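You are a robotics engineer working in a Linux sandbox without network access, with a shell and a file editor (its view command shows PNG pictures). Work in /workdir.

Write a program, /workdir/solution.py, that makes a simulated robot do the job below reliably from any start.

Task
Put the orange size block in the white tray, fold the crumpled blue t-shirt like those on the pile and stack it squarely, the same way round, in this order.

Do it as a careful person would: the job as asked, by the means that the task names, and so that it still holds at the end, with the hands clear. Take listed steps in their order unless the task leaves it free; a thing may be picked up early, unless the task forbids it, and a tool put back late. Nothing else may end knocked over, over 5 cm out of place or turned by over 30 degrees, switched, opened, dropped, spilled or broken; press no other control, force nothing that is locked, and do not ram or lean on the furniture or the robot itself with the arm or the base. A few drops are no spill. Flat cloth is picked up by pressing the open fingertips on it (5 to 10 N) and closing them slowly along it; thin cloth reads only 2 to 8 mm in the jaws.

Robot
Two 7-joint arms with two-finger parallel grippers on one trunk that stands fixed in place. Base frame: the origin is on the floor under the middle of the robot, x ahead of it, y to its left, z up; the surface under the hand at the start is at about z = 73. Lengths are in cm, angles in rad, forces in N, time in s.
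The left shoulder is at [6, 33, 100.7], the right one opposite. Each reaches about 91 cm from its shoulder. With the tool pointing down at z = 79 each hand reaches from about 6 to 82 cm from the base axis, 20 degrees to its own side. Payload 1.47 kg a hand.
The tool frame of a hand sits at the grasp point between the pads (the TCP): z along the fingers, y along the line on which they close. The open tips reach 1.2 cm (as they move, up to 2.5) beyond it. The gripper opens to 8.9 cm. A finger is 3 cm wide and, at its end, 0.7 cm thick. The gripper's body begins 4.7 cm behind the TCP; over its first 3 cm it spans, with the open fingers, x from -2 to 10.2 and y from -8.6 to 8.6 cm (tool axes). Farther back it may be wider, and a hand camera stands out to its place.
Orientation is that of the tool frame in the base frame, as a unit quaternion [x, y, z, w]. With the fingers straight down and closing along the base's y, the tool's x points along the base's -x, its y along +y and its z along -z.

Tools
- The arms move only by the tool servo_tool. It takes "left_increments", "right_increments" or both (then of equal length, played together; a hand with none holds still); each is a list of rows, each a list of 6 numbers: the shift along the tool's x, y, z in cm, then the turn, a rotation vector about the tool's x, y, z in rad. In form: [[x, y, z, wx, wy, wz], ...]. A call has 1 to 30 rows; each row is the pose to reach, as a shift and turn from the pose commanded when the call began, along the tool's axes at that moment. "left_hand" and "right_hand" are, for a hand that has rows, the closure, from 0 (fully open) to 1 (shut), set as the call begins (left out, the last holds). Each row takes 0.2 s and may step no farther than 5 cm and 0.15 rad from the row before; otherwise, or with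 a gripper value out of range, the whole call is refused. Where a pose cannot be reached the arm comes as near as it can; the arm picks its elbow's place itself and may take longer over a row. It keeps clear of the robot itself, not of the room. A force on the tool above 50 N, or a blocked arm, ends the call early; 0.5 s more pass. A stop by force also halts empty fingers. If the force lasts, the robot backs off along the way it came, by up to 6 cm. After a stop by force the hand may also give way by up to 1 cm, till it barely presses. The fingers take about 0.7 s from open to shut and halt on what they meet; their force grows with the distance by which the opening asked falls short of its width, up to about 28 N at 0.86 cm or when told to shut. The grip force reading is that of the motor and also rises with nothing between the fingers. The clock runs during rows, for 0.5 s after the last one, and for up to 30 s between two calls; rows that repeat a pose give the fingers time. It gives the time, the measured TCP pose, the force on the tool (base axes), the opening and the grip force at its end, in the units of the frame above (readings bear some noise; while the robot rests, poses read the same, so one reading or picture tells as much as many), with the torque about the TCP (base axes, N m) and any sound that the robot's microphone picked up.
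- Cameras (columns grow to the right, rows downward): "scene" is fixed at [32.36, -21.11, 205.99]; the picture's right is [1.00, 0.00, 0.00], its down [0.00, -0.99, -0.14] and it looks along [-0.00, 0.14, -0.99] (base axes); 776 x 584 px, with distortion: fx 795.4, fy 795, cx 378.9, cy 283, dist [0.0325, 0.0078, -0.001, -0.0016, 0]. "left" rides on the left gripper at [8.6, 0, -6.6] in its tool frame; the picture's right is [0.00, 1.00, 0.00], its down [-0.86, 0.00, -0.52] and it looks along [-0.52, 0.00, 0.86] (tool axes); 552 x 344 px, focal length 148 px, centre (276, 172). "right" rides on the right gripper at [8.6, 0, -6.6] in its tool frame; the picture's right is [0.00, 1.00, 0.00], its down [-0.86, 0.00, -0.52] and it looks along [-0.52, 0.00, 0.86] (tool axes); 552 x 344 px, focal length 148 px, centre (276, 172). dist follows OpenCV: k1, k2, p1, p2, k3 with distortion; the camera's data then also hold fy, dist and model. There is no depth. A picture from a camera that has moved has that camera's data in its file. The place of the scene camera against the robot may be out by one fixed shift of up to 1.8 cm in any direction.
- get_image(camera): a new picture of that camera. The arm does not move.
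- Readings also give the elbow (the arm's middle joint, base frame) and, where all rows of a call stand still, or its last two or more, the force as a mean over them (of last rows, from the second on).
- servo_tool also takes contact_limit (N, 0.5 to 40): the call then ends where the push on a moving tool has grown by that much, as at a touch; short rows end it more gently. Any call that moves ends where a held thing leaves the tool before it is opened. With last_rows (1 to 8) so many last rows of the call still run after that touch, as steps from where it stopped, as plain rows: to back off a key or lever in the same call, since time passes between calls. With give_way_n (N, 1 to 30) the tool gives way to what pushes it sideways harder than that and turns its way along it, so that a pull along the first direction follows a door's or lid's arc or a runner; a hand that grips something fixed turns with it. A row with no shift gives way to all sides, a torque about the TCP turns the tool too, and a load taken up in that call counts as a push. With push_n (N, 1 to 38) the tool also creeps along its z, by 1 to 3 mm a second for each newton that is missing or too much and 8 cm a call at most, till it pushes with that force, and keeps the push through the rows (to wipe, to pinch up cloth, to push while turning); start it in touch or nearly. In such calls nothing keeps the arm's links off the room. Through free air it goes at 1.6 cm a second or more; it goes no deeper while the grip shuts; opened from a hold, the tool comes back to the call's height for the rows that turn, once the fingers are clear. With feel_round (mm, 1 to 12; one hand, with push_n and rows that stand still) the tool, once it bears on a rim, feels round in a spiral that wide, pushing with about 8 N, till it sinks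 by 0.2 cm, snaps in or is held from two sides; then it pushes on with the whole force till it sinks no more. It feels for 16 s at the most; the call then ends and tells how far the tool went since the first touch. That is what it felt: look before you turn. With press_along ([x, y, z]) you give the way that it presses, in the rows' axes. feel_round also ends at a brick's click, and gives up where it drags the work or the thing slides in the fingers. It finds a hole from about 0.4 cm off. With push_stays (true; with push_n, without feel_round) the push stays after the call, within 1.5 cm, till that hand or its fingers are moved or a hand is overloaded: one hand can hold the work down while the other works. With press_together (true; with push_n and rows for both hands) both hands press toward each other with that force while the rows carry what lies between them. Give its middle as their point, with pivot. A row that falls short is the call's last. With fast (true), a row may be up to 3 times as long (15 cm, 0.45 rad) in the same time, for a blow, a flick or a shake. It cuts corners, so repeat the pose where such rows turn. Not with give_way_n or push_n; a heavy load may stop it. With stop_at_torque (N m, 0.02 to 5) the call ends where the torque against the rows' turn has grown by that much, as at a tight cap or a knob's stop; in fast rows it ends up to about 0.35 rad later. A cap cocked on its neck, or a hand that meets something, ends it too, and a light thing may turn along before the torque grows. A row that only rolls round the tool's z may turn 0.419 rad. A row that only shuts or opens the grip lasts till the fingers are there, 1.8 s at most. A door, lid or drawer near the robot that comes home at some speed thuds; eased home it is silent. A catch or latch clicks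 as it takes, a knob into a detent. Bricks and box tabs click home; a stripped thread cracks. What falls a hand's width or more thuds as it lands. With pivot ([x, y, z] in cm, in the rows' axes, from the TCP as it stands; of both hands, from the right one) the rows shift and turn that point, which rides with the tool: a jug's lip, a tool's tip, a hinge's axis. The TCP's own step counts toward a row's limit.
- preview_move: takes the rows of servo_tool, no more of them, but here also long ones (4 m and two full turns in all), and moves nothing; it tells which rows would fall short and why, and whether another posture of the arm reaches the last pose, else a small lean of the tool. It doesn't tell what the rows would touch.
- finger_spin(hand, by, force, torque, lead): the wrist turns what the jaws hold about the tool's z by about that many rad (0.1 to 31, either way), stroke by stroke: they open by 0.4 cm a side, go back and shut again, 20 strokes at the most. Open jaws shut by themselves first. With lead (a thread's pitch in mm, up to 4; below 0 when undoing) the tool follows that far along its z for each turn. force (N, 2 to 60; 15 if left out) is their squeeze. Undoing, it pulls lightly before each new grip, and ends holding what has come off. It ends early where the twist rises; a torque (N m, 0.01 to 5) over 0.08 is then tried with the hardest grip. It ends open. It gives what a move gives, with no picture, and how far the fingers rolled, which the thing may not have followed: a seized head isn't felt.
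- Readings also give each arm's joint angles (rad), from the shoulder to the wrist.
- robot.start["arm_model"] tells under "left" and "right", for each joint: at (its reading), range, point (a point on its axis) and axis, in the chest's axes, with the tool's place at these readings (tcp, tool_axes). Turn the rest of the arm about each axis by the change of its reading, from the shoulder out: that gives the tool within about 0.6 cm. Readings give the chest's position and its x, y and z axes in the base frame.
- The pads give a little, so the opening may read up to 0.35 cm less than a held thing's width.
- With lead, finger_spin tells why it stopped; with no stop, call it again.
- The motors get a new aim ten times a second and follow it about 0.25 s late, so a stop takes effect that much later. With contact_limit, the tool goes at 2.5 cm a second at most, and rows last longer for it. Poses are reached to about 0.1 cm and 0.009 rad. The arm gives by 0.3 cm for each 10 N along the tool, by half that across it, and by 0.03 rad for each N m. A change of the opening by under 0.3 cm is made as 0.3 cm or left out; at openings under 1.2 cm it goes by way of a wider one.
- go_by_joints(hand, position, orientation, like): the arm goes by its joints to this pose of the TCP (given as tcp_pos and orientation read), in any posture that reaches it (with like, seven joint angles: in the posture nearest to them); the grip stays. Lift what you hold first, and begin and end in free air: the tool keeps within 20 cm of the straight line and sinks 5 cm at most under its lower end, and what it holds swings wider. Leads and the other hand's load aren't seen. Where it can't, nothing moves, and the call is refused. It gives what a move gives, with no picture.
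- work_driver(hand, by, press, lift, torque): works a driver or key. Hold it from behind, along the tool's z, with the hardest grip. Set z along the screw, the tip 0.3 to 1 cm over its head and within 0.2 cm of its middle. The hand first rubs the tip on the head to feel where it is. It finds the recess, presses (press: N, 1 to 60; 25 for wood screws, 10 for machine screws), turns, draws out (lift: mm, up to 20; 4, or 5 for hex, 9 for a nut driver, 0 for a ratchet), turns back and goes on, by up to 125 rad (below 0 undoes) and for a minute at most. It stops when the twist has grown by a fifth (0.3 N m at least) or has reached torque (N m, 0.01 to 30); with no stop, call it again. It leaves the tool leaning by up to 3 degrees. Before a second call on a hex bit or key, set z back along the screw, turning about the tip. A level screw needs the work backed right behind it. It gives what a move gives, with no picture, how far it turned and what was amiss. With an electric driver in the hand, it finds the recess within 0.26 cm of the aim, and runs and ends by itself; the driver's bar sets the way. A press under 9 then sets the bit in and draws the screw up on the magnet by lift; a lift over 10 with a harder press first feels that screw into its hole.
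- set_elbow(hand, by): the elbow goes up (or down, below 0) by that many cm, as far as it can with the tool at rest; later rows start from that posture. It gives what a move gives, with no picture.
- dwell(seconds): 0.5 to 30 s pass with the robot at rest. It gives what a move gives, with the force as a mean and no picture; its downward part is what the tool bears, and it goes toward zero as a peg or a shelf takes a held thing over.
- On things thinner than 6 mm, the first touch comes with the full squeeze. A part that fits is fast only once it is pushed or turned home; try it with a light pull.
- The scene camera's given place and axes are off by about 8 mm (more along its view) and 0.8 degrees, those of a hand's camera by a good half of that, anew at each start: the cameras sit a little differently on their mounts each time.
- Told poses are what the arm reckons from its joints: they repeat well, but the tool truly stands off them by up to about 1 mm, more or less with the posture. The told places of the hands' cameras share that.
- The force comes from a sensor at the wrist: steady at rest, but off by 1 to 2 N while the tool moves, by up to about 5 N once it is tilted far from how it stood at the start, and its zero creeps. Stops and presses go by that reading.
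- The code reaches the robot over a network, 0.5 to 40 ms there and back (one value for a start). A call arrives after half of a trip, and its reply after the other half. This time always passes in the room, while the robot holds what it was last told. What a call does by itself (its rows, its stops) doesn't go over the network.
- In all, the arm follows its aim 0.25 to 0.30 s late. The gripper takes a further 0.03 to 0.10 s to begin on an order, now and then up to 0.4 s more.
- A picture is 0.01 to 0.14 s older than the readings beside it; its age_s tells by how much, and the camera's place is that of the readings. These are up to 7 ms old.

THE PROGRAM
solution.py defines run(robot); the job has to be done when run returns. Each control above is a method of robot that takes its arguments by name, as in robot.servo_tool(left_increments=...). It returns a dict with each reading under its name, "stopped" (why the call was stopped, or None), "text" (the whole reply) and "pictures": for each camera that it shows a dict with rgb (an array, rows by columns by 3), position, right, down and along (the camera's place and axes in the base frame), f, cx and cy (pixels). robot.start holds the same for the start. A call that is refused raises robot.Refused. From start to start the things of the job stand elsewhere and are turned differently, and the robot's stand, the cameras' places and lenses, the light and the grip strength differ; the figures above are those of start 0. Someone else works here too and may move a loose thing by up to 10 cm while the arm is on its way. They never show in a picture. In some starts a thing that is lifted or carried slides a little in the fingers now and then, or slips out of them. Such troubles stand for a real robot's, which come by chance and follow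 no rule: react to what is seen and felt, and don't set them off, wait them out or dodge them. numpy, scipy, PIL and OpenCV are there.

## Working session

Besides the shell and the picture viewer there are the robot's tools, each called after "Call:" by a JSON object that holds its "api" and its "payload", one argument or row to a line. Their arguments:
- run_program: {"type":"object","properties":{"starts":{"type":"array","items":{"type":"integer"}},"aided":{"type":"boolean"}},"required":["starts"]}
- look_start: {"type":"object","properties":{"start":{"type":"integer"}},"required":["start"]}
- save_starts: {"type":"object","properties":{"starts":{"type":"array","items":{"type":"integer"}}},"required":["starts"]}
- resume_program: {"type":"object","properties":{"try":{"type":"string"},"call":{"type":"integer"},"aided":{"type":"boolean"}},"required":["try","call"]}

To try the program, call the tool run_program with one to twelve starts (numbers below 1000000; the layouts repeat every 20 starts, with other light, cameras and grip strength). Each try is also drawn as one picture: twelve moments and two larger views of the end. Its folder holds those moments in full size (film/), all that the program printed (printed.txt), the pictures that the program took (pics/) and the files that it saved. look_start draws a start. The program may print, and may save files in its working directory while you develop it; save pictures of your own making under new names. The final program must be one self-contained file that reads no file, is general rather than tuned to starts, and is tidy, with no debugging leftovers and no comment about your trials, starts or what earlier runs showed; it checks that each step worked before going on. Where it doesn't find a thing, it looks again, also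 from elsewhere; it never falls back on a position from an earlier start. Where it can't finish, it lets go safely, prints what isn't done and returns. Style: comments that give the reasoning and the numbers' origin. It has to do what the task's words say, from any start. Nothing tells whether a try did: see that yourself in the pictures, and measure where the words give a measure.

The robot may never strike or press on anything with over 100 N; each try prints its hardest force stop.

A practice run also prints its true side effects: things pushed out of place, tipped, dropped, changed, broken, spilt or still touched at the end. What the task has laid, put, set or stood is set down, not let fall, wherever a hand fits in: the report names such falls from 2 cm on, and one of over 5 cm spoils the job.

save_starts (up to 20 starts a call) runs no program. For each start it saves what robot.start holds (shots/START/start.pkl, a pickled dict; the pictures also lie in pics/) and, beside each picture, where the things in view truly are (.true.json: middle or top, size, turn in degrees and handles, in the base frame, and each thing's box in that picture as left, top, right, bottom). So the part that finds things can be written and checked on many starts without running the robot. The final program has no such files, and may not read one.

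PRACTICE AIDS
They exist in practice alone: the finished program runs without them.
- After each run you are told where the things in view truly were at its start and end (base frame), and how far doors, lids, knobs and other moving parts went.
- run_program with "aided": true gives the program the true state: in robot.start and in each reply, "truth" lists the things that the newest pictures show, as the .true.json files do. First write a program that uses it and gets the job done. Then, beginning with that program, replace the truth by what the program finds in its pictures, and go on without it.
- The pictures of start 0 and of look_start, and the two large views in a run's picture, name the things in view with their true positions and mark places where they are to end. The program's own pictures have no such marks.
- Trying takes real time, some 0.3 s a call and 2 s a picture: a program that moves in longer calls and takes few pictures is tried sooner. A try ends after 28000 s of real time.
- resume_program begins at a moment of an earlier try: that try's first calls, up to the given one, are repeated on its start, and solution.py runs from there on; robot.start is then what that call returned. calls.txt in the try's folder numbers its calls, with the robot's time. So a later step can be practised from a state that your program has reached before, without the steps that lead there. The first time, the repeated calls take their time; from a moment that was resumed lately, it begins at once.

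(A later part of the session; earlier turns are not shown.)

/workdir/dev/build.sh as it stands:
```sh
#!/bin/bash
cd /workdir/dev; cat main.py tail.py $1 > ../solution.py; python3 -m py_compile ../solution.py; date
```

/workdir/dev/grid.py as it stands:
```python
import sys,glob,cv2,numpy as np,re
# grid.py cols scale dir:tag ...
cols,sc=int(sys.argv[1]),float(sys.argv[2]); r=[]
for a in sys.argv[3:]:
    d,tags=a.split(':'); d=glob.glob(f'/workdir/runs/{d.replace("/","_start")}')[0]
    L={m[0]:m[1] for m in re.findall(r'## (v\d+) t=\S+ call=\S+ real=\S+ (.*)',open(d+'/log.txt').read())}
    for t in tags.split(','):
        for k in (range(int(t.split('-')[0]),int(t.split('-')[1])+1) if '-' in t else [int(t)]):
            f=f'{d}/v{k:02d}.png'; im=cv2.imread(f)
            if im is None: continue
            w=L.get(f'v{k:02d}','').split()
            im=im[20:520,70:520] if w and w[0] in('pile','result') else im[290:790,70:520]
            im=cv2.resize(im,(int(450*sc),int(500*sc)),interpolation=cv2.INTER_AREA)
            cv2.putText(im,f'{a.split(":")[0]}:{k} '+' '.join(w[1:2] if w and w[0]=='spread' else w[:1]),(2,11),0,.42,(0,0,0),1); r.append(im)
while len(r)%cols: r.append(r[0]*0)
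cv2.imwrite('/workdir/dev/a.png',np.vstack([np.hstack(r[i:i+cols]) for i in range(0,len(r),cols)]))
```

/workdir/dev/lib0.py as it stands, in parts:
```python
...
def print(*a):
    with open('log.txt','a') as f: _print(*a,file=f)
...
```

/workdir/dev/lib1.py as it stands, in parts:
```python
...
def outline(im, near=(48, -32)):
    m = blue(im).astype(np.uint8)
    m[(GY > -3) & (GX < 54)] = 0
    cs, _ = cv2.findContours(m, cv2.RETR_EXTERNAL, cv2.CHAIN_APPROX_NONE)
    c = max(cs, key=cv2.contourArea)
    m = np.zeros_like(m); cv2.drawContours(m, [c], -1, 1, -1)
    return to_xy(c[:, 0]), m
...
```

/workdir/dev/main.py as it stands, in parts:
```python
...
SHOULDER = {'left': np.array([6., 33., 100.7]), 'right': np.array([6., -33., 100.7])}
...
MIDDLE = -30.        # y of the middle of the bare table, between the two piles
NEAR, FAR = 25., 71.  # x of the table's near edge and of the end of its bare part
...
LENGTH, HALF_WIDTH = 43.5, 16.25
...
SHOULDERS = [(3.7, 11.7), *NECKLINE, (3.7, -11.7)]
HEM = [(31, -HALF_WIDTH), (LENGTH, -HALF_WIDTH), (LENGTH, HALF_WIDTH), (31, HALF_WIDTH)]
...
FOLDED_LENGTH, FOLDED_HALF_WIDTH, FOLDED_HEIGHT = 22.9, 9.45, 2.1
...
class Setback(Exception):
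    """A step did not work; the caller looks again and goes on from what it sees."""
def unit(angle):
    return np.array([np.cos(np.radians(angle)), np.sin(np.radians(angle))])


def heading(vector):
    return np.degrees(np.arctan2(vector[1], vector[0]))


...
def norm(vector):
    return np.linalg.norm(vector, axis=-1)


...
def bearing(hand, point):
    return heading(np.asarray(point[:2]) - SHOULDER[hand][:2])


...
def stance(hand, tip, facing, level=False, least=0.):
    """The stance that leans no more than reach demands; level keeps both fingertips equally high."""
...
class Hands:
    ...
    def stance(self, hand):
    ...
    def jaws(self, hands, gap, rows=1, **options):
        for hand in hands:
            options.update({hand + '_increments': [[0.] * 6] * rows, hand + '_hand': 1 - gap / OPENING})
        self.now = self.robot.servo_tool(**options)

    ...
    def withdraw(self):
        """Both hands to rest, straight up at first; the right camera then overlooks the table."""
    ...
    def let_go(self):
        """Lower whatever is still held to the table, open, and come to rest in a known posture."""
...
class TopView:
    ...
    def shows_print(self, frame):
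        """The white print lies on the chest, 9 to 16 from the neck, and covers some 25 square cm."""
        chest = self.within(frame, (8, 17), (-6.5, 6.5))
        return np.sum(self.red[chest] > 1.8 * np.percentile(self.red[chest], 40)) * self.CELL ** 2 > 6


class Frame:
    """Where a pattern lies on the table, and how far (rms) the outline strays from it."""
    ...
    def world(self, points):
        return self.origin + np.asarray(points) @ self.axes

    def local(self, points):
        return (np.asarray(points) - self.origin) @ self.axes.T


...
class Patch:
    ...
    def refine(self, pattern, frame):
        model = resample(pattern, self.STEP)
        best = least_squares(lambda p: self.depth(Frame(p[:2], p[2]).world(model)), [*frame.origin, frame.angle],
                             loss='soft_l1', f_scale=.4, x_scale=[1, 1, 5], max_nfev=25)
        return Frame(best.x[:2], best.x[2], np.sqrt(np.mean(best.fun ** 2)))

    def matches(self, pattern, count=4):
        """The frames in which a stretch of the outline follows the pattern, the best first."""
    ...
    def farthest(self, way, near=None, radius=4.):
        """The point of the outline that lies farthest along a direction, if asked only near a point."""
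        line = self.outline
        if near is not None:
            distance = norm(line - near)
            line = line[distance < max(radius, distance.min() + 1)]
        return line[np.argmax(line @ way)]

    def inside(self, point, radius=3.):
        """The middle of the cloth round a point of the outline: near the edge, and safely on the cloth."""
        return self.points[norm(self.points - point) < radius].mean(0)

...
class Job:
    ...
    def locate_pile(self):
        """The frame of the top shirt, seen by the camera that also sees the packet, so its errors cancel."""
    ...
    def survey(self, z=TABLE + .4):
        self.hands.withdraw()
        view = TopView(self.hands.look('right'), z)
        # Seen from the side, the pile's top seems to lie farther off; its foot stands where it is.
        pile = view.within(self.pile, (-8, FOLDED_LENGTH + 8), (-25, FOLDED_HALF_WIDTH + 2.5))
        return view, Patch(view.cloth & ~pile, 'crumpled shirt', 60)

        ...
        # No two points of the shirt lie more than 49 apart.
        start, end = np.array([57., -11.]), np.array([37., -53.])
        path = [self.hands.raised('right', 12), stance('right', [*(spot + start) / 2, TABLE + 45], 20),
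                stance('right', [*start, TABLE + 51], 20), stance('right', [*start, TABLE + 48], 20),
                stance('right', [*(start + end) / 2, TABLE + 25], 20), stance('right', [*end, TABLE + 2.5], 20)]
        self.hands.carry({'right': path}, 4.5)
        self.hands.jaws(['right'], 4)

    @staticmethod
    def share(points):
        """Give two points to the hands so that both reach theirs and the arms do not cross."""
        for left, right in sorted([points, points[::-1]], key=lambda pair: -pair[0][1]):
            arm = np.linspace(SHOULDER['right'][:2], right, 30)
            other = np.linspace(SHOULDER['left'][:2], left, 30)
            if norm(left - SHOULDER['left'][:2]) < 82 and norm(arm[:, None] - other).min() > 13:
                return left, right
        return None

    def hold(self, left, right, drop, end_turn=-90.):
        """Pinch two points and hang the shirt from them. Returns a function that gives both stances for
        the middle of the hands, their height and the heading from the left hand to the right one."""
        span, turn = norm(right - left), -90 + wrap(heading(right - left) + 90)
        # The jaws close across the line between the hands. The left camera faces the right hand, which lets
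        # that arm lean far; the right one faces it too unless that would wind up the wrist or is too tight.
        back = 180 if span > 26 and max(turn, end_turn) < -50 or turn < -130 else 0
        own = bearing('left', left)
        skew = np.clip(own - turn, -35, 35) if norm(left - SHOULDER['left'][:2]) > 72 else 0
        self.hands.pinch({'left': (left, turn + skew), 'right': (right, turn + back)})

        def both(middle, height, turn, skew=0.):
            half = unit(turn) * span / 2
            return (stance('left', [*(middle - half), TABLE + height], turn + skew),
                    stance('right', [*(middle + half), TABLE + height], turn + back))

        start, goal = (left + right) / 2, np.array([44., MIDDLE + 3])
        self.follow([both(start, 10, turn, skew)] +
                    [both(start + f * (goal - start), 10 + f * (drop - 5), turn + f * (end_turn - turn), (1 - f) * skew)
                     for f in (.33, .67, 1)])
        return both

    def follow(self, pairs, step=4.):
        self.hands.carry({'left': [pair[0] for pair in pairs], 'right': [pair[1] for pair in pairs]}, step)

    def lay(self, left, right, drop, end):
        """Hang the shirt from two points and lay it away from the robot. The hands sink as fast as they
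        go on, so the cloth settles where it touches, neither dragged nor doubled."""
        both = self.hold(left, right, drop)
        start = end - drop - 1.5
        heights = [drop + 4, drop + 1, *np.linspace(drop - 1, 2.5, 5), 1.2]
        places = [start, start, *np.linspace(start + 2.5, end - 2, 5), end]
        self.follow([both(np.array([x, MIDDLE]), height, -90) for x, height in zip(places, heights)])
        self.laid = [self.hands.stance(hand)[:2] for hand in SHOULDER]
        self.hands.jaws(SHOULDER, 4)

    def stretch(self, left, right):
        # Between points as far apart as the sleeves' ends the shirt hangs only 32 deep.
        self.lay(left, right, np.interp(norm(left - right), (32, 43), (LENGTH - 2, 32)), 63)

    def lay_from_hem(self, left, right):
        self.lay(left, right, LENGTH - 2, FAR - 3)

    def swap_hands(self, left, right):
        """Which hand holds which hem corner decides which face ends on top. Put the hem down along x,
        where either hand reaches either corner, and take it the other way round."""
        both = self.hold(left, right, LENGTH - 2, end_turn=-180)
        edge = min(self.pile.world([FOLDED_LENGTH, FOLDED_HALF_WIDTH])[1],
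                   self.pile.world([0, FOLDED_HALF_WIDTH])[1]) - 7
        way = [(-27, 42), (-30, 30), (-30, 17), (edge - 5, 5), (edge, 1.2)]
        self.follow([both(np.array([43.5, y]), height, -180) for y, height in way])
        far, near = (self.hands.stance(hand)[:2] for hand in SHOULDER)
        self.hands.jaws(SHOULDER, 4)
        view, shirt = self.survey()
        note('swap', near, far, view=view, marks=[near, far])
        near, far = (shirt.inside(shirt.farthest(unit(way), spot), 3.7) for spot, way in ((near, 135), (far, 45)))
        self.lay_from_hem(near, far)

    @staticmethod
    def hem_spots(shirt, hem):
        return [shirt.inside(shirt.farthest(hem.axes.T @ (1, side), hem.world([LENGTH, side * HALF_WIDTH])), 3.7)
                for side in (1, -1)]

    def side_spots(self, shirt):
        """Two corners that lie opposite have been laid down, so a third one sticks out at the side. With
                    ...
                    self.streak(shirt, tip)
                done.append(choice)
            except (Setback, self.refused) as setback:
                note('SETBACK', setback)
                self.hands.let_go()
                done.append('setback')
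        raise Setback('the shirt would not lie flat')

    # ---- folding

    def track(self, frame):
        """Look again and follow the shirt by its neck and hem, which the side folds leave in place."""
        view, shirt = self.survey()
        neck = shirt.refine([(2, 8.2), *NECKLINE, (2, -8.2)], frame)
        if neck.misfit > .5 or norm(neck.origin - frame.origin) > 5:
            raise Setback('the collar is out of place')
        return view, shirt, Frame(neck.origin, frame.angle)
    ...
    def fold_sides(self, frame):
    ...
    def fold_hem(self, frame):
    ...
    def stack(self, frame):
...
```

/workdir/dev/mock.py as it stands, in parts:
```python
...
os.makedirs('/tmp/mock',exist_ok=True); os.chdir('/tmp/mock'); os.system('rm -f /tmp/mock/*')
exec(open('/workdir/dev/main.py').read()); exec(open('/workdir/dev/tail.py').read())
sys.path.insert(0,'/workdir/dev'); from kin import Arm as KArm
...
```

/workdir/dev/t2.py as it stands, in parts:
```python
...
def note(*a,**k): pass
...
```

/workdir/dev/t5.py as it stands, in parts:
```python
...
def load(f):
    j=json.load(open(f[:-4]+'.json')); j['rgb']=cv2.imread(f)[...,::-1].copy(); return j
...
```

View /workdir/dev/a.png

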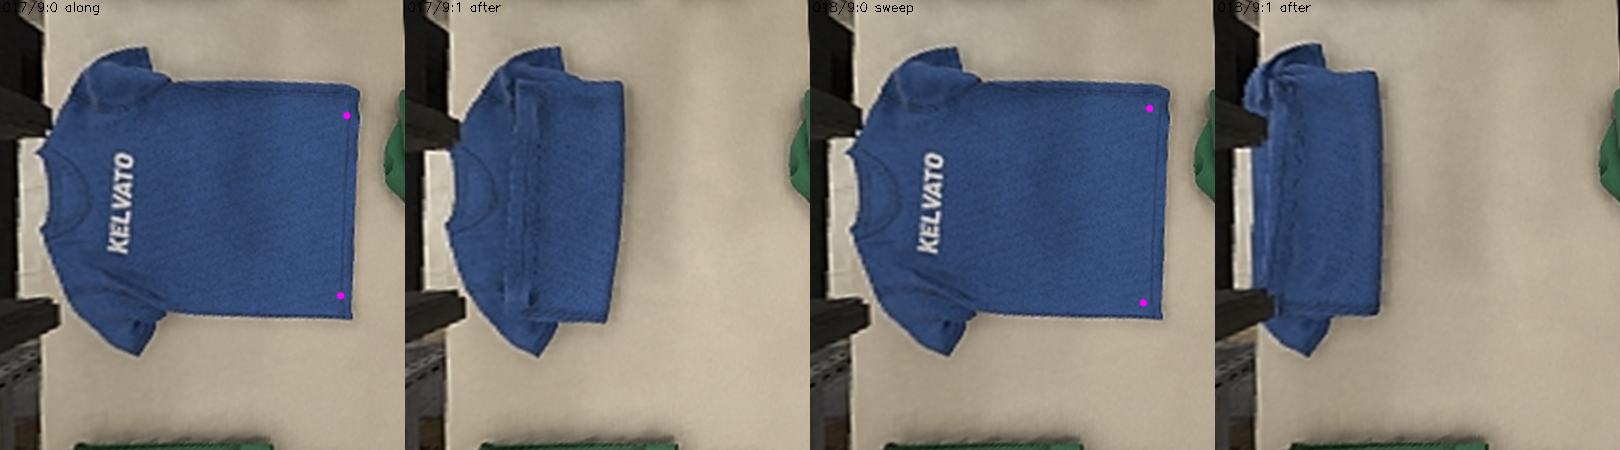

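```bash
cd /workdir; cat > dev/ed.py <<'E'
s=open('/workdir/dev/main.py').read()
def rep(a,b):
    global s
    assert s.count(a)==1,(s.count(a),a); s=s.replace(a,b)
def between(a,b,new):
    global s
    i=s.index(a); j=s.index(b,i); s=s[:i]+new+s[j:]
def save(): open('/workdir/dev/main.py','w').write(s)
E
cat > /tmp/p.py <<'E'
exec(open('/workdir/dev/ed.py').read())
rep("""        own = bearing('left', left)
        skew = np.clip(own - turn, -35, 35) if norm(left - SHOULDER['left'][:2]) > 72 else 0
""","""        # Far out, the left hand has to face nearly the way it leans.
        own = bearing('left', left)
        skew = np.clip(turn, own - 17, own + 17) - turn if norm(left - SHOULDER['left'][:2]) > 64 else 0
""")
between("    def lay(self","    @staticmethod\n    def hem_spots",'''    def lay(self, left, right, drop, start, way):
        """Hang the shirt from two points and lay it from x = start, away from the robot (way 1) or towards
        it (-1). The hands sink as fast as they go on, so the cloth is neither dragged nor doubled."""
        both = self.hold(left, right, drop)
        heights = [drop + 4, drop + 1, *np.linspace(drop - 1, 2.5, 5), 1.2]
        ways = [0, 0, *np.linspace(2.5, drop - .5, 5), drop + 1.5]
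        self.follow([both(np.array([start + way * x, MIDDLE]), height, -90) for x, height in zip(ways, heights)])
        self.laid = [self.hands.stance(hand)[:2] for hand in SHOULDER]
        self.hands.jaws(SHOULDER, 4)

    def stretch(self, left, right, way):
        # Between points as far apart as the sleeves' ends the shirt hangs only 32 deep.
        drop = np.interp(norm(left - right), (32, 43), (LENGTH - 4, 32))
        self.lay(left, right, drop, (NEAR + FAR) / 2 - way * (drop + 1.5) / 2, way)

    def lay_from_hem(self, left, right):
        self.lay(left, right, LENGTH - 2, NEAR, 1)

    def turn_round(self, left, right):
        """Bring a near hem to the far side. The hands cannot cross, so they put it down after a quarter
        turn, where either hand reaches either corner, and take it again the other way round."""
        both = self.hold(left, right, LENGTH - 2, end_turn=-180)
        edge = min(self.pile.world([along, FOLDED_HALF_WIDTH])[1] for along in (0, FOLDED_LENGTH)) - 7
        way = [(-27, 42), (-30, 30), (-30, 17), (edge - 5, 5), (edge, 1.2)]
        self.follow([both(np.array([43.5, y]), height, -180) for y, height in way])
        far, near = (self.hands.stance(hand)[:2] for hand in SHOULDER)
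        self.hands.jaws(SHOULDER, 4)
        view, shirt = self.survey()
        spots = [shirt.inside(shirt.farthest(unit(way), spot), 3.7) for spot, way in ((near, 135), (far, 45))]
        note('swap', near, far, view=view, marks=spots)
        self.lay_from_hem(*spots)

''')
between("    @staticmethod\n    def flat_frame","    # ---- folding",'''    @staticmethod
    def sleeve_spots(shirt, hem):
        return [shirt.inside(shirt.farthest(hem.axes.T @ (-.4, side))) for side in (1, -1)]

    def next_move(self, view, shirt, done):
        """The name of the move that brings the shirt nearer to lying flat, and its arguments.

        The rim of cloth beyond a pinch stays doubled back if the shirt turns over in the hands. It falls
        out of a sleeve but stays in a hem, so the shirt is only ever turned over by its sleeves."""
        hem = shirt.matches(HEM)[0]
        if hem.misfit < .65 and len(done) - done[::-1].index('streak') < 9:
            corners, sleeves = self.hem_spots(shirt, hem), self.share(self.sleeve_spots(shirt, hem))
            neck = shirt.refine(SHOULDERS, hem)
            along, across = hem.local(neck.origin)
            note('flat?', neck.misfit, hem.misfit, along, across, neck.origin, neck.angle, hem.angle, view.shows_print(hem))
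            if done[-1] in ('lay_from_hem', 'turn_round'):
                if view.shows_print(hem):
                    return sleeves and ('stretch', *sleeves, 1)
                if neck.misfit < .45 and abs(along) < 1.6 and abs(across) < 3 and abs(hem.angle) < 12:
                    return 'flat', Frame(neck.origin, heading(hem.world([LENGTH, 0]) - neck.origin))
                return sleeves and ('stretch', *sleeves, -1)
            if abs(hem.angle) > 135 and self.reaches(*corners[::-1]):
                return 'turn_round', *corners[::-1]
            if self.reaches(*corners):
                return 'lay_from_hem', *corners
            return sleeves and ('stretch', *sleeves, -1)
        if done[-1] == 'streak':
            ends = shirt.ends()
            spots = norm(ends[0] - ends[1]) > 42 and self.share([shirt.inside(end) for end in ends])
            return spots and ('stretch', *spots, 1)
        if done[-1] == 'stretch' and done[-3:] != ['stretch'] * 3:
            spots = self.share(self.side_spots(shirt))
            return spots and ('stretch', *spots, -1)
        return None

    def spread(self, done=None):
        """Handle the shirt until it lies flat, face down, collar near. Returns its frame."""
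        done = done or ['streak', 'start']
        for _ in range(14):
            view, shirt = self.survey()
            move = self.next_move(view, shirt, done)
            if not move:
                # After a streak its free end, on the left, is the better one to go on with.
                ends = shirt.ends()
                tip = max(ends, key=lambda end: end[1]) if done[-1] == 'streak' else ends[0]
                if done[-4:] == ['streak'] * 4 and self.random.random() < .5:
                    tip = shirt.farthest(unit(self.random.uniform(0, 360)))
                move = 'streak', shirt, tip
            hem = shirt.matches(HEM)[0]; note('spread', move[0], f'hem {hem.misfit:.2f} ends {norm(np.subtract(*shirt.ends())):.1f} area {shirt.area:.0f}', view=view, lines=[hem.world(SHOULDERS), hem.world(HEM)], marks=[m for m in move if isinstance(m, np.ndarray)])
            if move[0] == 'flat':
                return move[1]
            try:
                getattr(self, move[0])(*move[1:])
                done.append(move[0])
            except (Setback, self.refused) as setback:
                note('SETBACK', setback)
                self.hands.let_go()
                done.append('setback')
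        raise Setback('the shirt would not lie flat')

''')
between("    @staticmethod\n    def share","    def hold",'''    @staticmethod
    def reaches(left, right):
        """Whether the left hand reaches its point and the arms stay 13 apart, seen from above."""
        arm = np.linspace(SHOULDER['right'][:2], right, 30)
        other = np.linspace(SHOULDER['left'][:2], left, 30)
        return norm(left - SHOULDER['left'][:2]) < 82 and norm(arm[:, None] - other).min() > 13

    def share(self, points):
        """Two points in the order in which the left and the right hand can take them, if they can."""
        pairs = sorted([points, points[::-1]], key=lambda pair: -pair[0][1])
        return next((pair for pair in pairs if self.reaches(*pair)), None)

''')
rep("    def inside(self, point",'''    def ends(self):
        """The point of the outline farthest from the middle, and the one farthest from that."""
        first = self.outline[np.argmax(norm(self.outline - self.middle))]
        return first, self.outline[np.argmax(norm(self.outline - first))]

    def inside(self, point''')
save()
E
python3 /tmp/p.py; cat > dev/e6.py <<'E'
def _entry(robot):
    job = Job(robot); job.hands.withdraw(); job.pile = job.locate_pile()[2]
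    job.stack(job.fold_hem(job.fold_sides(job.spread(['streak', 'lay_from_hem']))))
    job.hands.withdraw()
E
python3 dev/mock.py 2>&1 | cut -c1-200 | tail -30; bash dev/build.sh e6.py
```

```text
##  t=8 call=8 real=1 tray [60.5, 9.8] [60.5, 9.8] 92.00
## v00 t=22 call=18 real=2 pile [50.2, 6.9] 178.00 0.64
## v01 t=24 call=20 real=2 spread streak hem 3.68 ends 24.2 area 304
## v02 t=43 call=31 real=2 spread stretch hem 1.22 ends 43.4 area 435
## v03 t=62 call=42 real=3 spread stretch hem 1.31 ends 45.4 area 530
## v04 t=84 call=53 real=4 spread stretch hem 0.98 ends 42.8 area 586
## v05 t=106 call=64 real=5 spread streak hem 1.65 ends 44.2 area 837
## v06 t=128 call=75 real=6 spread stretch hem 1.27 ends 43.0 area 875
##  t=148 call=86 real=7 flat? 0.93 0.52 9.68 -1.52 [64.3, -26.4] -176.63 -175.76 True
## v07 t=148 call=86 real=7 spread turn_round hem 0.52 ends 49.9 area 1109
## v08 t=172 call=97 real=8 swap [30.1, -9.5] [56.9, -9.5]
##  t=194 call=108 real=9 flat? 0.20 0.43 -0.03 0.05 [68.6, -30.7] -178.74 179.96 False
## v09 t=194 call=108 real=9 spread stretch hem 0.43 ends 50.9 area 1397
##  t=214 call=119 real=10 flat? 0.19 0.23 -0.29 -0.54 [24.3, -30.7] 1.21 -1.78 False
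## v10 t=214 call=119 real=10 spread lay_from_hem hem 0.23 ends 50.3 area 1404
##  t=236 call=130 real=11 flat? 0.19 0.23 -0.29 -0.54 [24.3, -30.7] 1.21 -1.78 False
## v11 t=236 call=130 real=11 spread flat hem 0.23 ends 50.3 area 1404
## v12 t=236 call=131 real=12 hem corner 1 [24.3, -30.7] [43.8, 16.1]
## v13 t=252 call=141 real=12 sleeve 1 [24.3, -30.8] 16.40
## v14 t=265 call=151 real=12 hem corner -1 [24.3, -30.8] [44.8, -8.8]
## v15 t=282 call=161 real=13 sleeve -1 [24.3, -30.1] 7.25
END t=295 real=13
Not done: the shirt is not stacked: the shirt is shorter than it should be
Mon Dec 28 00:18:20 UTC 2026
```

Call:
{"api": "resume_program", "payload": {
  "try": "015_start9",
  "call": 69,
  "aided": true
}}

```text
start 9: the program ran to its end; ended at 501 s after 130 calls; force stops 0; side effects: team tee is still touched; picture: runs/019_start9/film.png
truly, at the start (base frame, cm): orange size block middle [35.9, 9.2, 78.6], turned -85.0 degrees; team tee tray top [60.3, 10.2, 73.4], turned -90.0 degrees; blue t-shirt middle [47.7, -33.7, 76.2], its own corners (two of the hem, then the upper outer ends) [[56.2, -32.3, 73.2], [48.5, -34.2, 73.1], [42.9, -23.9, 73.1], [53.4, -41.1, 73.1]], the middle of its top edge [38.7, -31.0, 73.2], 20% lying open; folded blue t-shirt middle [40.6, 9.8, 76.1], turned -88.0 degrees; folded blue t-shirt middle [40.5, 9.0, 74.0], turned -90.0 degrees; white tray middle [60.3, 10.2, 74.1], turned -90.0 degrees
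truly, at the end (base frame, cm): orange size block middle [58.9, 11.1, 74.8], turned -92.0 degrees; team tee tray top [59.9, 10.2, 73.4], turned -90.0 degrees; blue t-shirt middle [41.0, -29.5, 73.7], its own corners (two of the hem, then the upper outer ends) [[30.3, -56.3, 73.6], [51.2, -33.3, 75.2], [30.5, -4.8, 76.2], [61.1, -39.5, 73.6]], the middle of its top edge [50.6, -16.2, 73.2], 62% lying open; folded blue t-shirt middle [40.5, 9.0, 74.0], turned -90.0 degrees; folded blue t-shirt middle [40.6, 9.8, 76.1], turned -88.0 degrees; folded green shorts middle [42.5, -77.4, 75.4], turned -89.0 degrees; folded green shorts middle [40.7, -78.9, 73.8], turned -91.0 degrees; white tray middle [59.9, 10.2, 74.1], turned -90.0 degrees; basket middle [64.3, -77.8, 74.7], turned -90.0 degrees
```

```bash
cd /workdir; grep -v "^  [0-9]" runs/019_start9/log.txt | cut -c1-250; python3 dev/grid.py 4 .85 019/9:1-20
```

```text
    truth {'own_corners': [[66.7, -44.6, 73.2], [67.5, -15.2, 74.4], [37.4, -9.9, 73.1], [37.1, -48.1, 73.1]], 'neck': [24.8, -28.0, 73.2], 'lies_open': 0.91, 'top_z': 76.3}
## v00 t=170 call=2 real=4 pile [52.8, 9.9] -178.12 0.54
##  t=173 call=4 real=8 flat? 0.32 0.16 -0.72 -0.25 [23.6, -28.4] -0.15 -2.05 True
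    truth {'own_corners': [[66.7, -44.6, 73.2], [67.5, -15.2, 74.4], [37.4, -9.9, 73.1], [37.1, -48.1, 73.1]], 'neck': [24.8, -28.0, 73.2], 'lies_open': 0.91, 'top_z': 76.3}
## v01 t=173 call=4 real=8 spread stretch hem 0.16 ends 50.2 area 1416
##  t=198 call=13 real=122 flat? 0.89 0.41 10.74 -8.15 [69.3, -21.8] 170.55 178.25 True
    truth {'own_corners': [[36.7, -45.3, 73.2], [36.9, -13.2, 73.5], [64.2, -10.2, 74.2], [65.4, -49.6, 73.4]], 'neck': [56.2, -28.0, 73.6], 'lies_open': 0.69, 'top_z': 76.6}
## v02 t=198 call=13 real=122 spread turn_round hem 0.41 ends 48.2 area 1019
    truth {'own_corners': [[27.6, -6.0, 73.5], [59.2, -5.3, 73.2], [64.1, -27.9, 73.2], [27.2, -27.2, 73.1]], 'neck': [45.6, -27.1, 73.2], 'lies_open': 0.56, 'top_z': 77.0}
## v03 t=224 call=21 real=214 swap [29.0, -7.3] [57.9, -7.6]
##  t=227 call=22 real=217 SETBACK the left arm fell short
##  t=234 call=27 real=223 flat? 1.05 0.27 17.19 1.79 [42.4, -31.8] 87.69 89.54 False
    truth {'own_corners': [[27.6, -6.0, 73.5], [59.2, -5.3, 73.2], [64.1, -27.9, 73.2], [27.2, -27.2, 73.1]], 'neck': [45.6, -27.1, 73.2], 'lies_open': 0.56, 'top_z': 77.0}
## v04 t=234 call=27 real=223 spread streak hem 0.27 ends 44.4 area 845
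    truth {'own_corners': [[52.1, -8.3, 73.2], [58.9, -30.6, 73.8], [37.6, -53.1, 73.7], [56.8, -19.9, 73.2]], 'neck': [49.7, -35.4, 73.2], 'lies_open': 0.39, 'top_z': 77.2}
## v05 t=258 call=36 real=322 spread stretch hem 1.32 ends 49.0 area 563
    truth {'own_corners': [[64.4, -5.2, 73.5], [52.2, -25.8, 73.1], [64.8, -52.3, 74.0], [37.3, -20.6, 73.5]], 'neck': [44.8, -44.3, 73.2], 'lies_open': 0.58, 'top_z': 76.5}
## v06 t=283 call=44 real=435 spread stretch hem 1.56 ends 49.4 area 857
    truth {'own_corners': [[63.3, -15.0, 73.2], [58.8, -45.1, 73.2], [31.0, -50.4, 74.4], [29.8, -8.1, 73.1]], 'neck': [30.9, -29.7, 73.2], 'lies_open': 0.71, 'top_z': 77.7}
## v07 t=306 call=53 real=531 spread stretch hem 0.65 ends 49.4 area 1074
    truth {'own_corners': [[32.5, -5.3, 74.6], [51.4, -28.2, 74.4], [29.7, -51.6, 74.6], [61.7, -18.8, 73.7]], 'neck': [51.2, -43.0, 73.2], 'lies_open': 0.65, 'top_z': 76.0}
## v08 t=330 call=62 real=733 spread streak hem 1.33 ends 49.6 area 963
    truth {'own_corners': [[37.2, -59.3, 73.8], [46.3, -43.2, 73.2], [45.2, -15.4, 73.6], [45.5, -27.8, 74.8]], 'neck': [50.2, -23.2, 73.8], 'lies_open': 0.36, 'top_z': 78.0}
## v09 t=352 call=71 real=849 spread stretch hem 1.44 ends 49.4 area 514
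    truth {'own_corners': [[64.8, -55.3, 73.5], [43.8, -33.5, 73.9], [62.9, -9.3, 74.1], [39.3, -37.1, 73.1]], 'neck': [50.0, -13.9, 73.2], 'lies_open': 0.54, 'top_z': 76.8}
## v10 t=374 call=80 real=970 spread stretch hem 1.63 ends 50.4 area 804
    truth {'own_corners': [[62.4, -45.8, 73.3], [56.8, -20.6, 73.2], [27.1, -14.0, 73.1], [29.6, -50.4, 73.9]], 'neck': [34.2, -25.2, 73.4], 'lies_open': 0.69, 'top_z': 77.0}
## v11 t=394 call=88 real=1093 spread stretch hem 1.01 ends 50.8 area 1055
    truth {'own_corners': [[30.5, -55.4, 74.3], [51.7, -31.6, 74.7], [34.4, -6.3, 73.8], [58.9, -36.6, 73.2]], 'neck': [46.4, -13.3, 73.2], 'lies_open': 0.54, 'top_z': 76.8}
## v12 t=416 call=97 real=1229 spread streak hem 1.67 ends 51.3 area 808
    truth {'own_corners': [[30.4, -48.9, 76.8], [38.7, -32.0, 74.0], [40.2, -12.6, 73.1], [47.1, -25.7, 75.0]], 'neck': [55.6, -23.1, 74.5], 'lies_open': 0.37, 'top_z': 77.4}
## v13 t=440 call=106 real=1339 spread stretch hem 1.28 ends 43.1 area 511
    truth {'own_corners': [[68.6, -49.1, 75.6], [52.3, -37.0, 73.2], [66.4, -8.9, 74.9], [35.9, -43.1, 73.7]], 'neck': [45.1, -18.3, 73.2], 'lies_open': 0.59, 'top_z': 76.5}
## v14 t=461 call=114 real=1455 spread stretch hem 1.66 ends 43.5 area 872
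    truth {'own_corners': [[63.4, -46.2, 73.6], [63.8, -15.1, 73.9], [31.1, -6.3, 75.3], [30.8, -53.1, 73.1]], 'neck': [38.2, -28.3, 73.2], 'lies_open': 0.77, 'top_z': 76.4}
## v15 t=482 call=123 real=1571 spread stretch hem 0.30 ends 52.5 area 1126
Traceback (most recent call last):
  File "solution.py", line 797, in run
    try: _entry(_Spy(robot))
         ~~~~~~^^^^^^^^^^^^^
  File "solution.py", line 803, in _entry
    job.stack(job.fold_hem(job.fold_sides(job.spread(['streak', 'lay_from_hem']))))
                                          ~~~~~~~~~~^^^^^^^^^^^^^^^^^^^^^^^^^^^^
  File "solution.py", line 650, in spread
    raise Setback('the shirt would not lie flat')
<run_path>.Setback: the shirt would not lie flat

END t=501 real=1660[ WARN:0@0.233] global loadsave.cpp:275 findDecoder imread_('/workdir/runs/019_start9/v16.png'): can't open/read file: check file path/integrity
[ WARN:0@0.233] global loadsave.cpp:275 findDecoder imread_('/workdir/runs/019_start9/v17.png'): can't open/read file: check file path/integrity
[ WARN:0@0.233] global loadsave.cpp:275 findDecoder imread_('/workdir/runs/019_start9/v18.png'): can't open/read file: check file path/integrity
[ WARN:0@0.233] global loadsave.cpp:275 findDecoder imread_('/workdir/runs/019_start9/v19.png'): can't open/read file: check file path/integrity
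[ WARN:0@0.233] global loadsave.cpp:275 findDecoder imread_('/workdir/runs/019_start9/v20.png'): can't open/read file: check file path/integrity
```

View /workdir/dev/a.png

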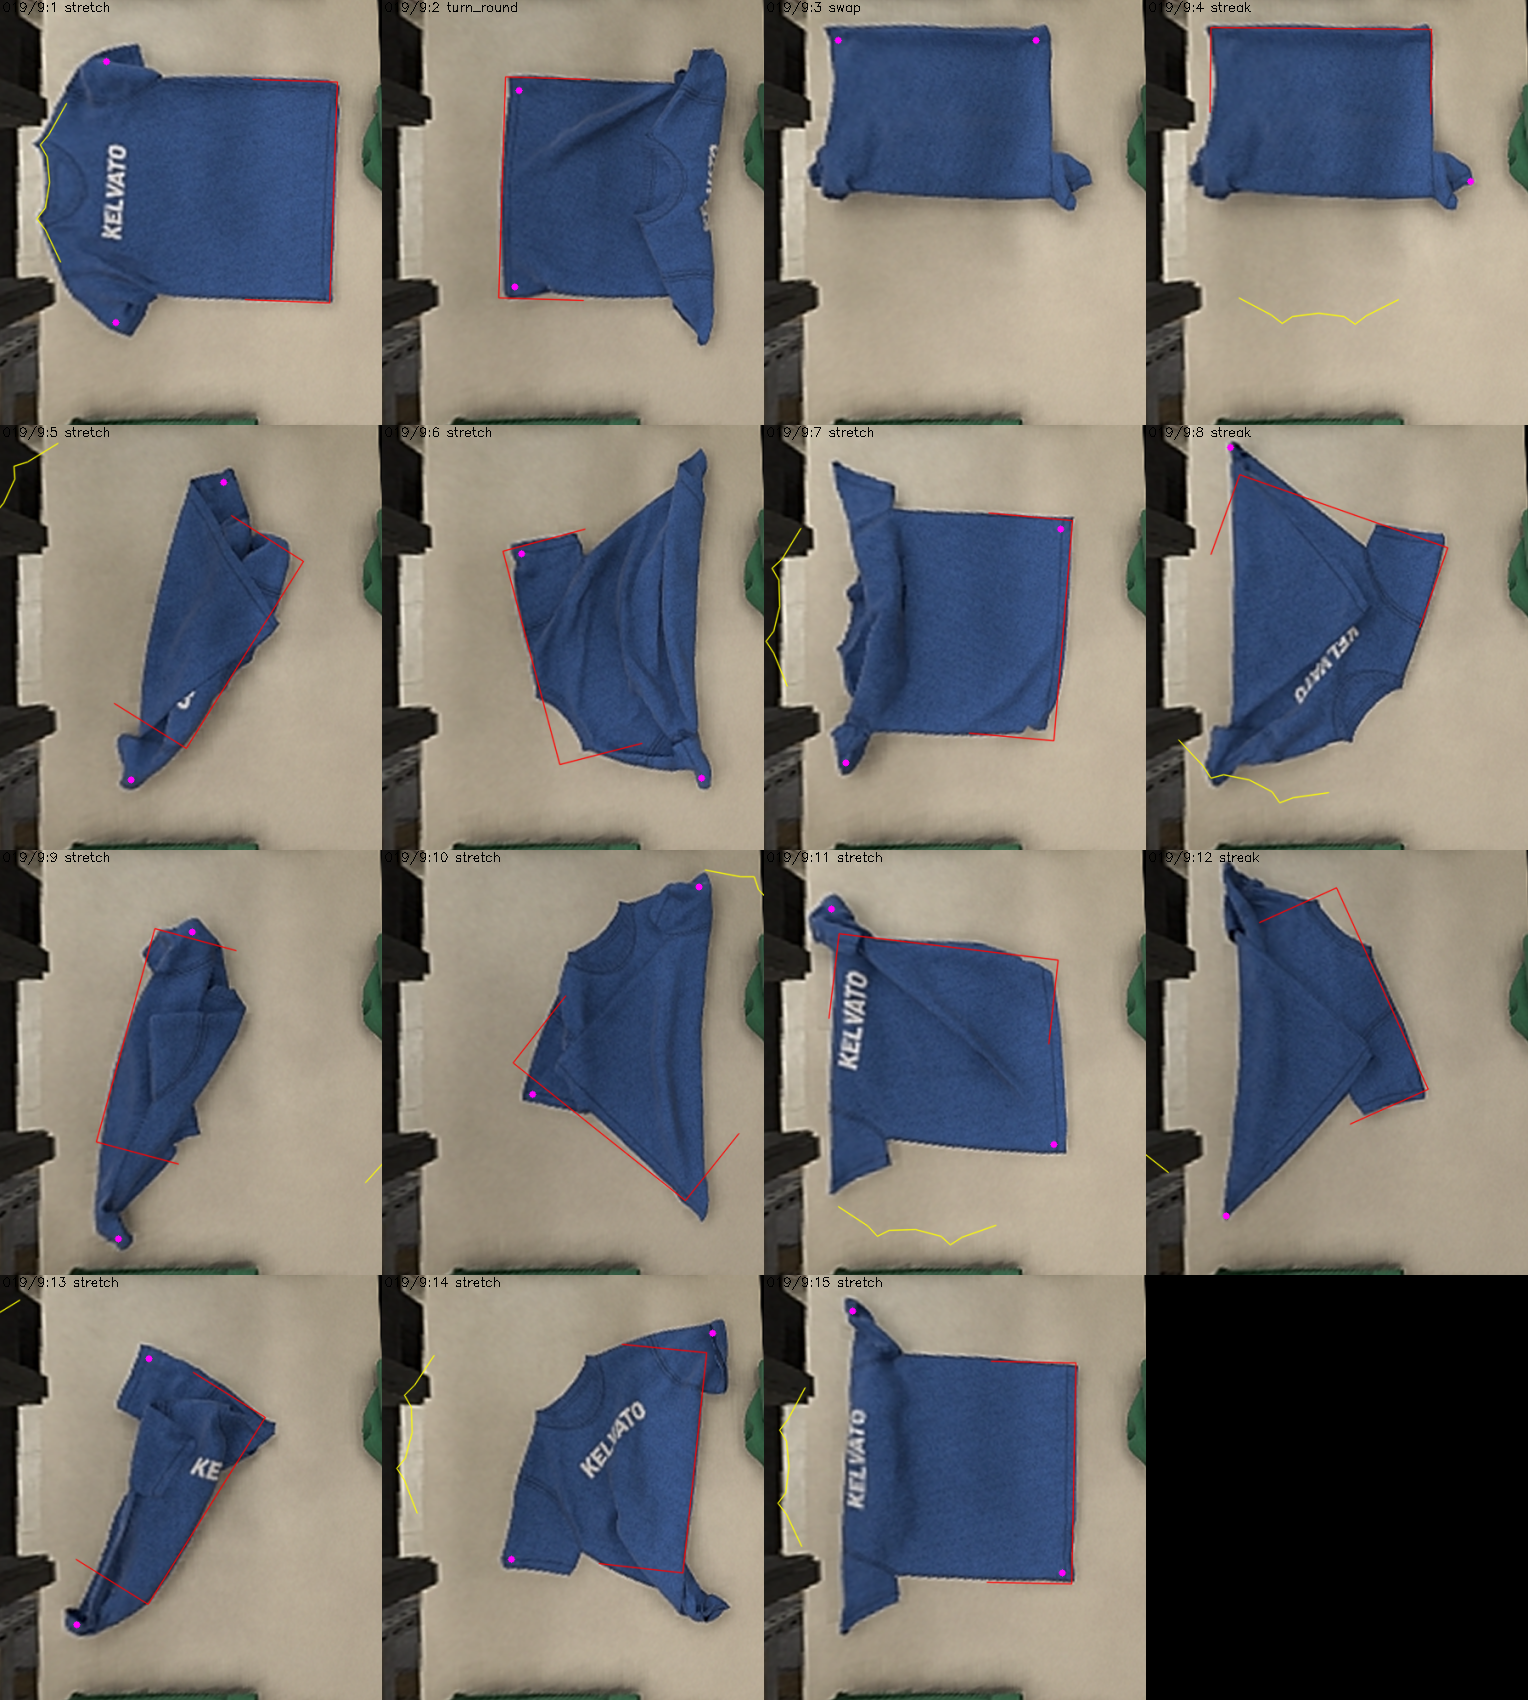

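```bash
cd /workdir; grep "^  [0-9]" runs/019_start9/log.txt | sed -n 9,24p | cut -c1-260; grep -h "^  [0-9]" runs/01[569]_start*/log.txt | grep "L \[3[78]\.[0-9]*, 2[78]" | sed 's/.*L \[[^j]*j=\(\[[^]]*\]\).*/\1/' | sort | uniq -c | sort -rn | head -40; python3 - <<'E'
import pickle
S=pickle.load(open('/workdir/shots/1/start.pkl','rb'))
for h in ('left','right'):
    m=S['arm_model'][h]; print(m if not isinstance(m,dict) else {k:(v if k!='joints' else [j['range'] for j in v]) for k,v in m.items()})
E
```

```text
  11 194.2 servo n=1 L [65.91, -10.49, 76.91] F=[-0.1, 0.1, 0.7] g=4.0 j=[-2.1, -1.2, 2.4, 1.0, 0.8, 1.0, -1.3] R [66.13, -49.28, 76.66] F=[-0.2, 0.3, 0.0] g=4.0 j=[2.3, -1.0, -2.3, 1.5, -0.8, 1.0, -1.4] 
  12 197.7 servo n=14 L [37.79, 28.0, 103.31] F=[-0.2, 0.2, 0.4] g=4.0 j=[-0.8, -0.8, 0.7, 2.3, 0.5, 1.5, -0.5] R [52.14, -31.01, 113.03] F=[0.0, 0.2, -0.1] g=4.0 j=[2.0, 0.1, -2.0, 1.6, 0.1, 1.6, -0.1] 
  14 201.3 servo n=14 L [38.84, -14.67, 76.2] F=[0.2, -0.1, 0.4] g=3.48 j=[-1.5, -0.9, 2.3, 1.7, 0.8, 1.0, -1.1] R [38.17, -43.84, 76.21] F=[0.3, 0.4, -0.6] g=3.52 j=[2.1, -0.1, -2.4, 2.7, -0.1, 0.4, -1.8] 
  15 202.5 servo n=3 push_n L [39.0, -14.68, 75.69] F=[-1.1, 0.4, 6.5] g=3.52 j=[-1.5, -0.9, 2.3, 1.7, 0.8, 0.9, -1.1] R [38.38, -43.87, 75.61] F=[0.4, 1.1, 5.6] g=3.55 j=[2.1, -0.1, -2.4, 2.7, -0.2, 0.4, -1.7] 
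  16 208.2 servo n=2 push_n L [39.07, -14.74, 75.69] F=[1.0, 0.1, 6.2] g=0.48 j=[-1.5, -0.9, 2.3, 1.7, 0.8, 0.9, -1.1] R [38.45, -43.91, 75.69] F=[1.1, 0.0, 6.5] g=0.43 j=[2.1, -0.1, -2.4, 2.7, -0.2, 0.4, -1.8] 
  17 212.3 servo n=18 L [57.44, -25.71, 121.37] F=[-0.3, -0.1, -0.2] g=0.43 j=[-1.9, -0.7, 2.3, 0.9, 0.7, 0.9, -2.6] R [29.83, -26.75, 121.64] F=[0.5, 0.1, -0.8] g=0.4 j=[1.9, 1.0, -2.6, 1.8, 0.5, 2.2, -0.6] 
  18 217.1 servo n=18 L [57.9, -7.56, 76.65] F=[0.3, -0.3, 0.7] g=0.43 j=[-2.0, -1.0, 2.5, 1.3, 0.7, 1.1, -2.8] R [29.05, -7.3, 76.69] F=[0.3, -0.3, -0.1] g=0.4 j=[2.5, 1.1, -1.5, 2.6, 1.4, 1.2, -0.1] 
  19 218.2 servo n=1 L [57.88, -7.58, 76.65] F=[0.3, -0.2, 0.9] g=4.04 j=[-2.0, -1.0, 2.5, 1.3, 0.7, 1.1, -2.8] R [29.06, -7.3, 76.79] F=[0.5, 0.1, 0.0] g=4.0 j=[2.5, 1.1, -1.5, 2.6, 1.4, 1.2, -0.1] 
  20 223.8 servo n=25 L [38.22, 28.02, 103.49] F=[-0.1, -0.5, 0.4] g=4.04 j=[-1.0, -0.9, 0.8, 2.3, 0.6, 1.6, -0.6] R [52.0, -30.9, 113.05] F=[0.4, 0.5, -0.4] g=4.0 j=[1.5, 0.4, -1.8, 1.6, 0.4, 1.7, -0.3] 
  22 226.7 servo n=12 L [31.0, -0.97, 88.31] F=[0.2, -0.2, 1.0] g=3.52 j=[-0.8, -1.2, 1.4, 2.2, 1.1, 1.5, 0.1] R [58.04, -9.72, 87.91] F=[0.2, 0.4, -0.5] g=3.48 j=[1.2, 0.7, -1.0, 1.7, 0.6, 1.1, 0.0] 
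  23 227.6 servo n=1 L [31.0, -0.97, 88.32] F=[0.2, -0.3, 1.0] g=4.04 j=[-0.8, -1.2, 1.4, 2.2, 1.1, 1.5, 0.1] R [58.04, -9.71, 87.9] F=[0.3, 0.4, -0.3] g=4.0 j=[1.2, 0.7, -1.0, 1.7, 0.6, 1.1, 0.0] 
  24 230.1 servo n=9 L [37.93, 28.07, 103.47] F=[-0.4, -0.4, 0.5] g=4.04 j=[-1.0, -0.9, 0.8, 2.3, 0.6, 1.6, -0.6] R [52.05, -31.1, 113.01] F=[0.1, 0.6, -0.2] g=4.0 j=[1.7, 0.2, -1.8, 1.6, 0.2, 1.6, -0.1] 
  25 231.2 go_by n=0 L [37.99, 28.0, 103.48] F=[-0.2, -0.2, 0.3] g=4.04 j=[-0.7, -0.7, 0.6, 2.3, 0.4, 1.4, -0.4] 
  26 234.0 go_by n=0 R [51.98, -31.05, 113.04] F=[0.1, 0.4, 0.1] g=4.0 j=[0.1, -0.0, -0.1, 1.6, -0.0, 1.6, 0.0] 
  28 239.9 servo n=25 R [64.76, -27.49, 76.64] F=[0.2, 0.0, -0.3] g=4.0 j=[-0.1, 0.7, 0.2, 1.7, -0.2, 0.8, -2.9] 
  29 241.0 servo n=3 push_n R [64.79, -27.46, 75.75] F=[0.0, 0.4, 0.1] g=4.0 j=[-0.1, 0.7, 0.2, 1.7, -0.2, 0.8, -2.8] 
     71 [-0.7, -0.7, 0.6, 2.3, 0.4, 1.4, -0.4]
      6 [-2.0, 0.8, 2.4, 2.3, -0.5, 1.5, 0.5]
      6 [-0.1, -0.5, 0.2, 2.3, 0.1, 1.3, -0.1]
      5 [-0.2, -0.6, 0.3, 2.3, 0.1, 1.3, -0.1]
      4 [-0.7, -0.7, 0.7, 2.3, 0.4, 1.4, -0.4]
      4 [-0.5, -0.6, 0.5, 2.3, 0.3, 1.4, -0.3]
      4 [-0.3, -0.6, 0.3, 2.3, 0.2, 1.4, -0.2]
      3 [-0.8, -0.7, 0.7, 2.3, 0.4, 1.5, -0.4]
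      3 [-0.6, -0.7, 0.6, 2.3, 0.4, 1.4, -0.4]
      3 [-0.6, -0.7, 0.6, 2.3, 0.3, 1.4, -0.3]
      3 [-0.2, -0.6, 0.3, 2.3, 0.2, 1.4, -0.2]
      2 [-2.1, 0.7, 2.5, 2.3, -0.4, 1.4, 0.4]
      2 [-1.0, -0.9, 0.8, 2.3, 0.6, 1.6, -0.6]
      2 [-0.8, -0.8, 0.7, 2.3, 0.5, 1.5, -0.5]
      2 [-0.8, -0.7, 0.7, 2.3, 0.4, 1.5, -0.5]
      2 [-0.8, -0.7, 0.7, 2.3, 0.4, 1.4, -0.4]
      2 [-0.6, -0.7, 0.6, 2.3, 0.4, 1.4, -0.3]
      2 [-0.6, -0.7, 0.6, 2.3, 0.3, 1.4, -0.4]
      2 [-0.6, -0.6, 0.5, 2.3, 0.3, 1.4, -0.3]
      2 [-0.4, -0.6, 0.4, 2.3, 0.2, 1.4, -0.2]
      2 [-0.1, -0.6, 0.2, 2.3, 0.1, 1.3, -0.1]
      1 [0.1, -0.5, 0.1, 2.3, 0.0, 1.3, -0.0]
      1 [-1.9, 0.9, 2.4, 2.3, -0.6, 1.5, 0.6]
      1 [-1.9, 0.8, 2.4, 2.3, -0.5, 1.5, 0.6]
      1 [-1.9, 0.8, 2.4, 2.3, -0.5, 1.5, 0.5]
      1 [-1.8, 0.9, 2.4, 2.3, -0.6, 1.6, 0.6]
      1 [-0.8, -0.7, 0.7, 2.3, 0.5, 1.5, -0.5]
      1 [-0.3, -0.6, 0.4, 2.4, 0.2, 1.3, -0.2]
      1 [-0.3, -0.6, 0.4, 2.3, 0.2, 1.4, -0.2]
      1 [-0.2, -0.6, 0.3, 2.3, 0.2, 1.3, -0.2]
      1 [-0.2, -0.6, 0.3, 2.3, 0.2, 1.3, -0.1]
      1 [-0.2, -0.6, 0.3, 2.3, 0.1, 1.4, -0.1]
      1 [-0.2, -0.6, 0.2, 2.3, 0.1, 1.4, -0.1]
      1 [-0.0, -0.5, 0.2, 2.3, 0.1, 1.3, -0.1]
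{'at': [0.73723, -0.244, -0.07365, 1.92649, -0.01763, 1.45857, -2.474], 'range': [[-3.05433, 3.05433], [-2.02458, 2.05949], [-3.05433, 3.05433], [-0.05236, 3.15905], [-3.05433, 3.05433], [-1.65806, 3.10669], [-3.05433, 3.05433]], 'point': [[6.0, 33.0, 0.0], [6.0, 33.0, 0.0], [0.76, 37.76, 28.43], [4.78, 34.63, 29.7], [32.27, 13.12, 33.56], [32.27, 13.12, 33.56], [38.24, 8.41, 23.86]], 'axis': [[0.0, 0.0, -1.0], [0.6723, 0.7403, 0.0], [0.1788, -0.1624, -0.9704], [0.6176, 0.7863, -0.0178], [-0.7802, 0.6154, 0.1121], [0.6193, 0.7852, -0.0002], [0.0002, 0.0001, 1.0]], 'slides': [False, False, False, False, False, False, False], 'tcp': [38.24, 8.41, 8.88], 'tool_axes': [[-1.0, 0.0002, 0.0002], [0.0002, 1.0, -0.0001], [-0.0002, -0.0001, -1.0]]}
{'at': [-1.0369, -0.60319, 0.68207, 2.0642, 0.3653, 1.56835, 2.69287], 'range': [[-3.05433, 3.05433], [-2.02458, 2.05949], [-3.05433, 3.05433], [-0.05236, 3.15905], [-3.05433, 3.05433], [-1.65806, 3.10669], [-3.05433, 3.05433]], 'point': [[6.0, -33.0, 0.0], [6.0, -33.0, 0.0], [-2.46, -18.69, 24.13], [2.1, -19.9, 26.44], [34.18, -32.25, 33.6], [34.18, -32.25, 33.6], [41.03, -35.55, 23.9]], 'axis': [[0.0, 0.0, 1.0], [0.8608, 0.509, 0.0], [-0.2887, 0.4882, 0.8236], [0.4039, 0.842, -0.3576], [0.9013, -0.4333, -0.0023], [0.4333, 0.9013, -0.0003], [0.0, -0.0003, -1.0]], 'slides': [False, False, False, False, False, False, False], 'tcp': [41.03, -35.55, 8.92], 'tool_axes': [[-1.0, -0.0006, 0.0], [-0.0006, 1.0, -0.0003], [0.0, -0.0003, -1.0]]}
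```

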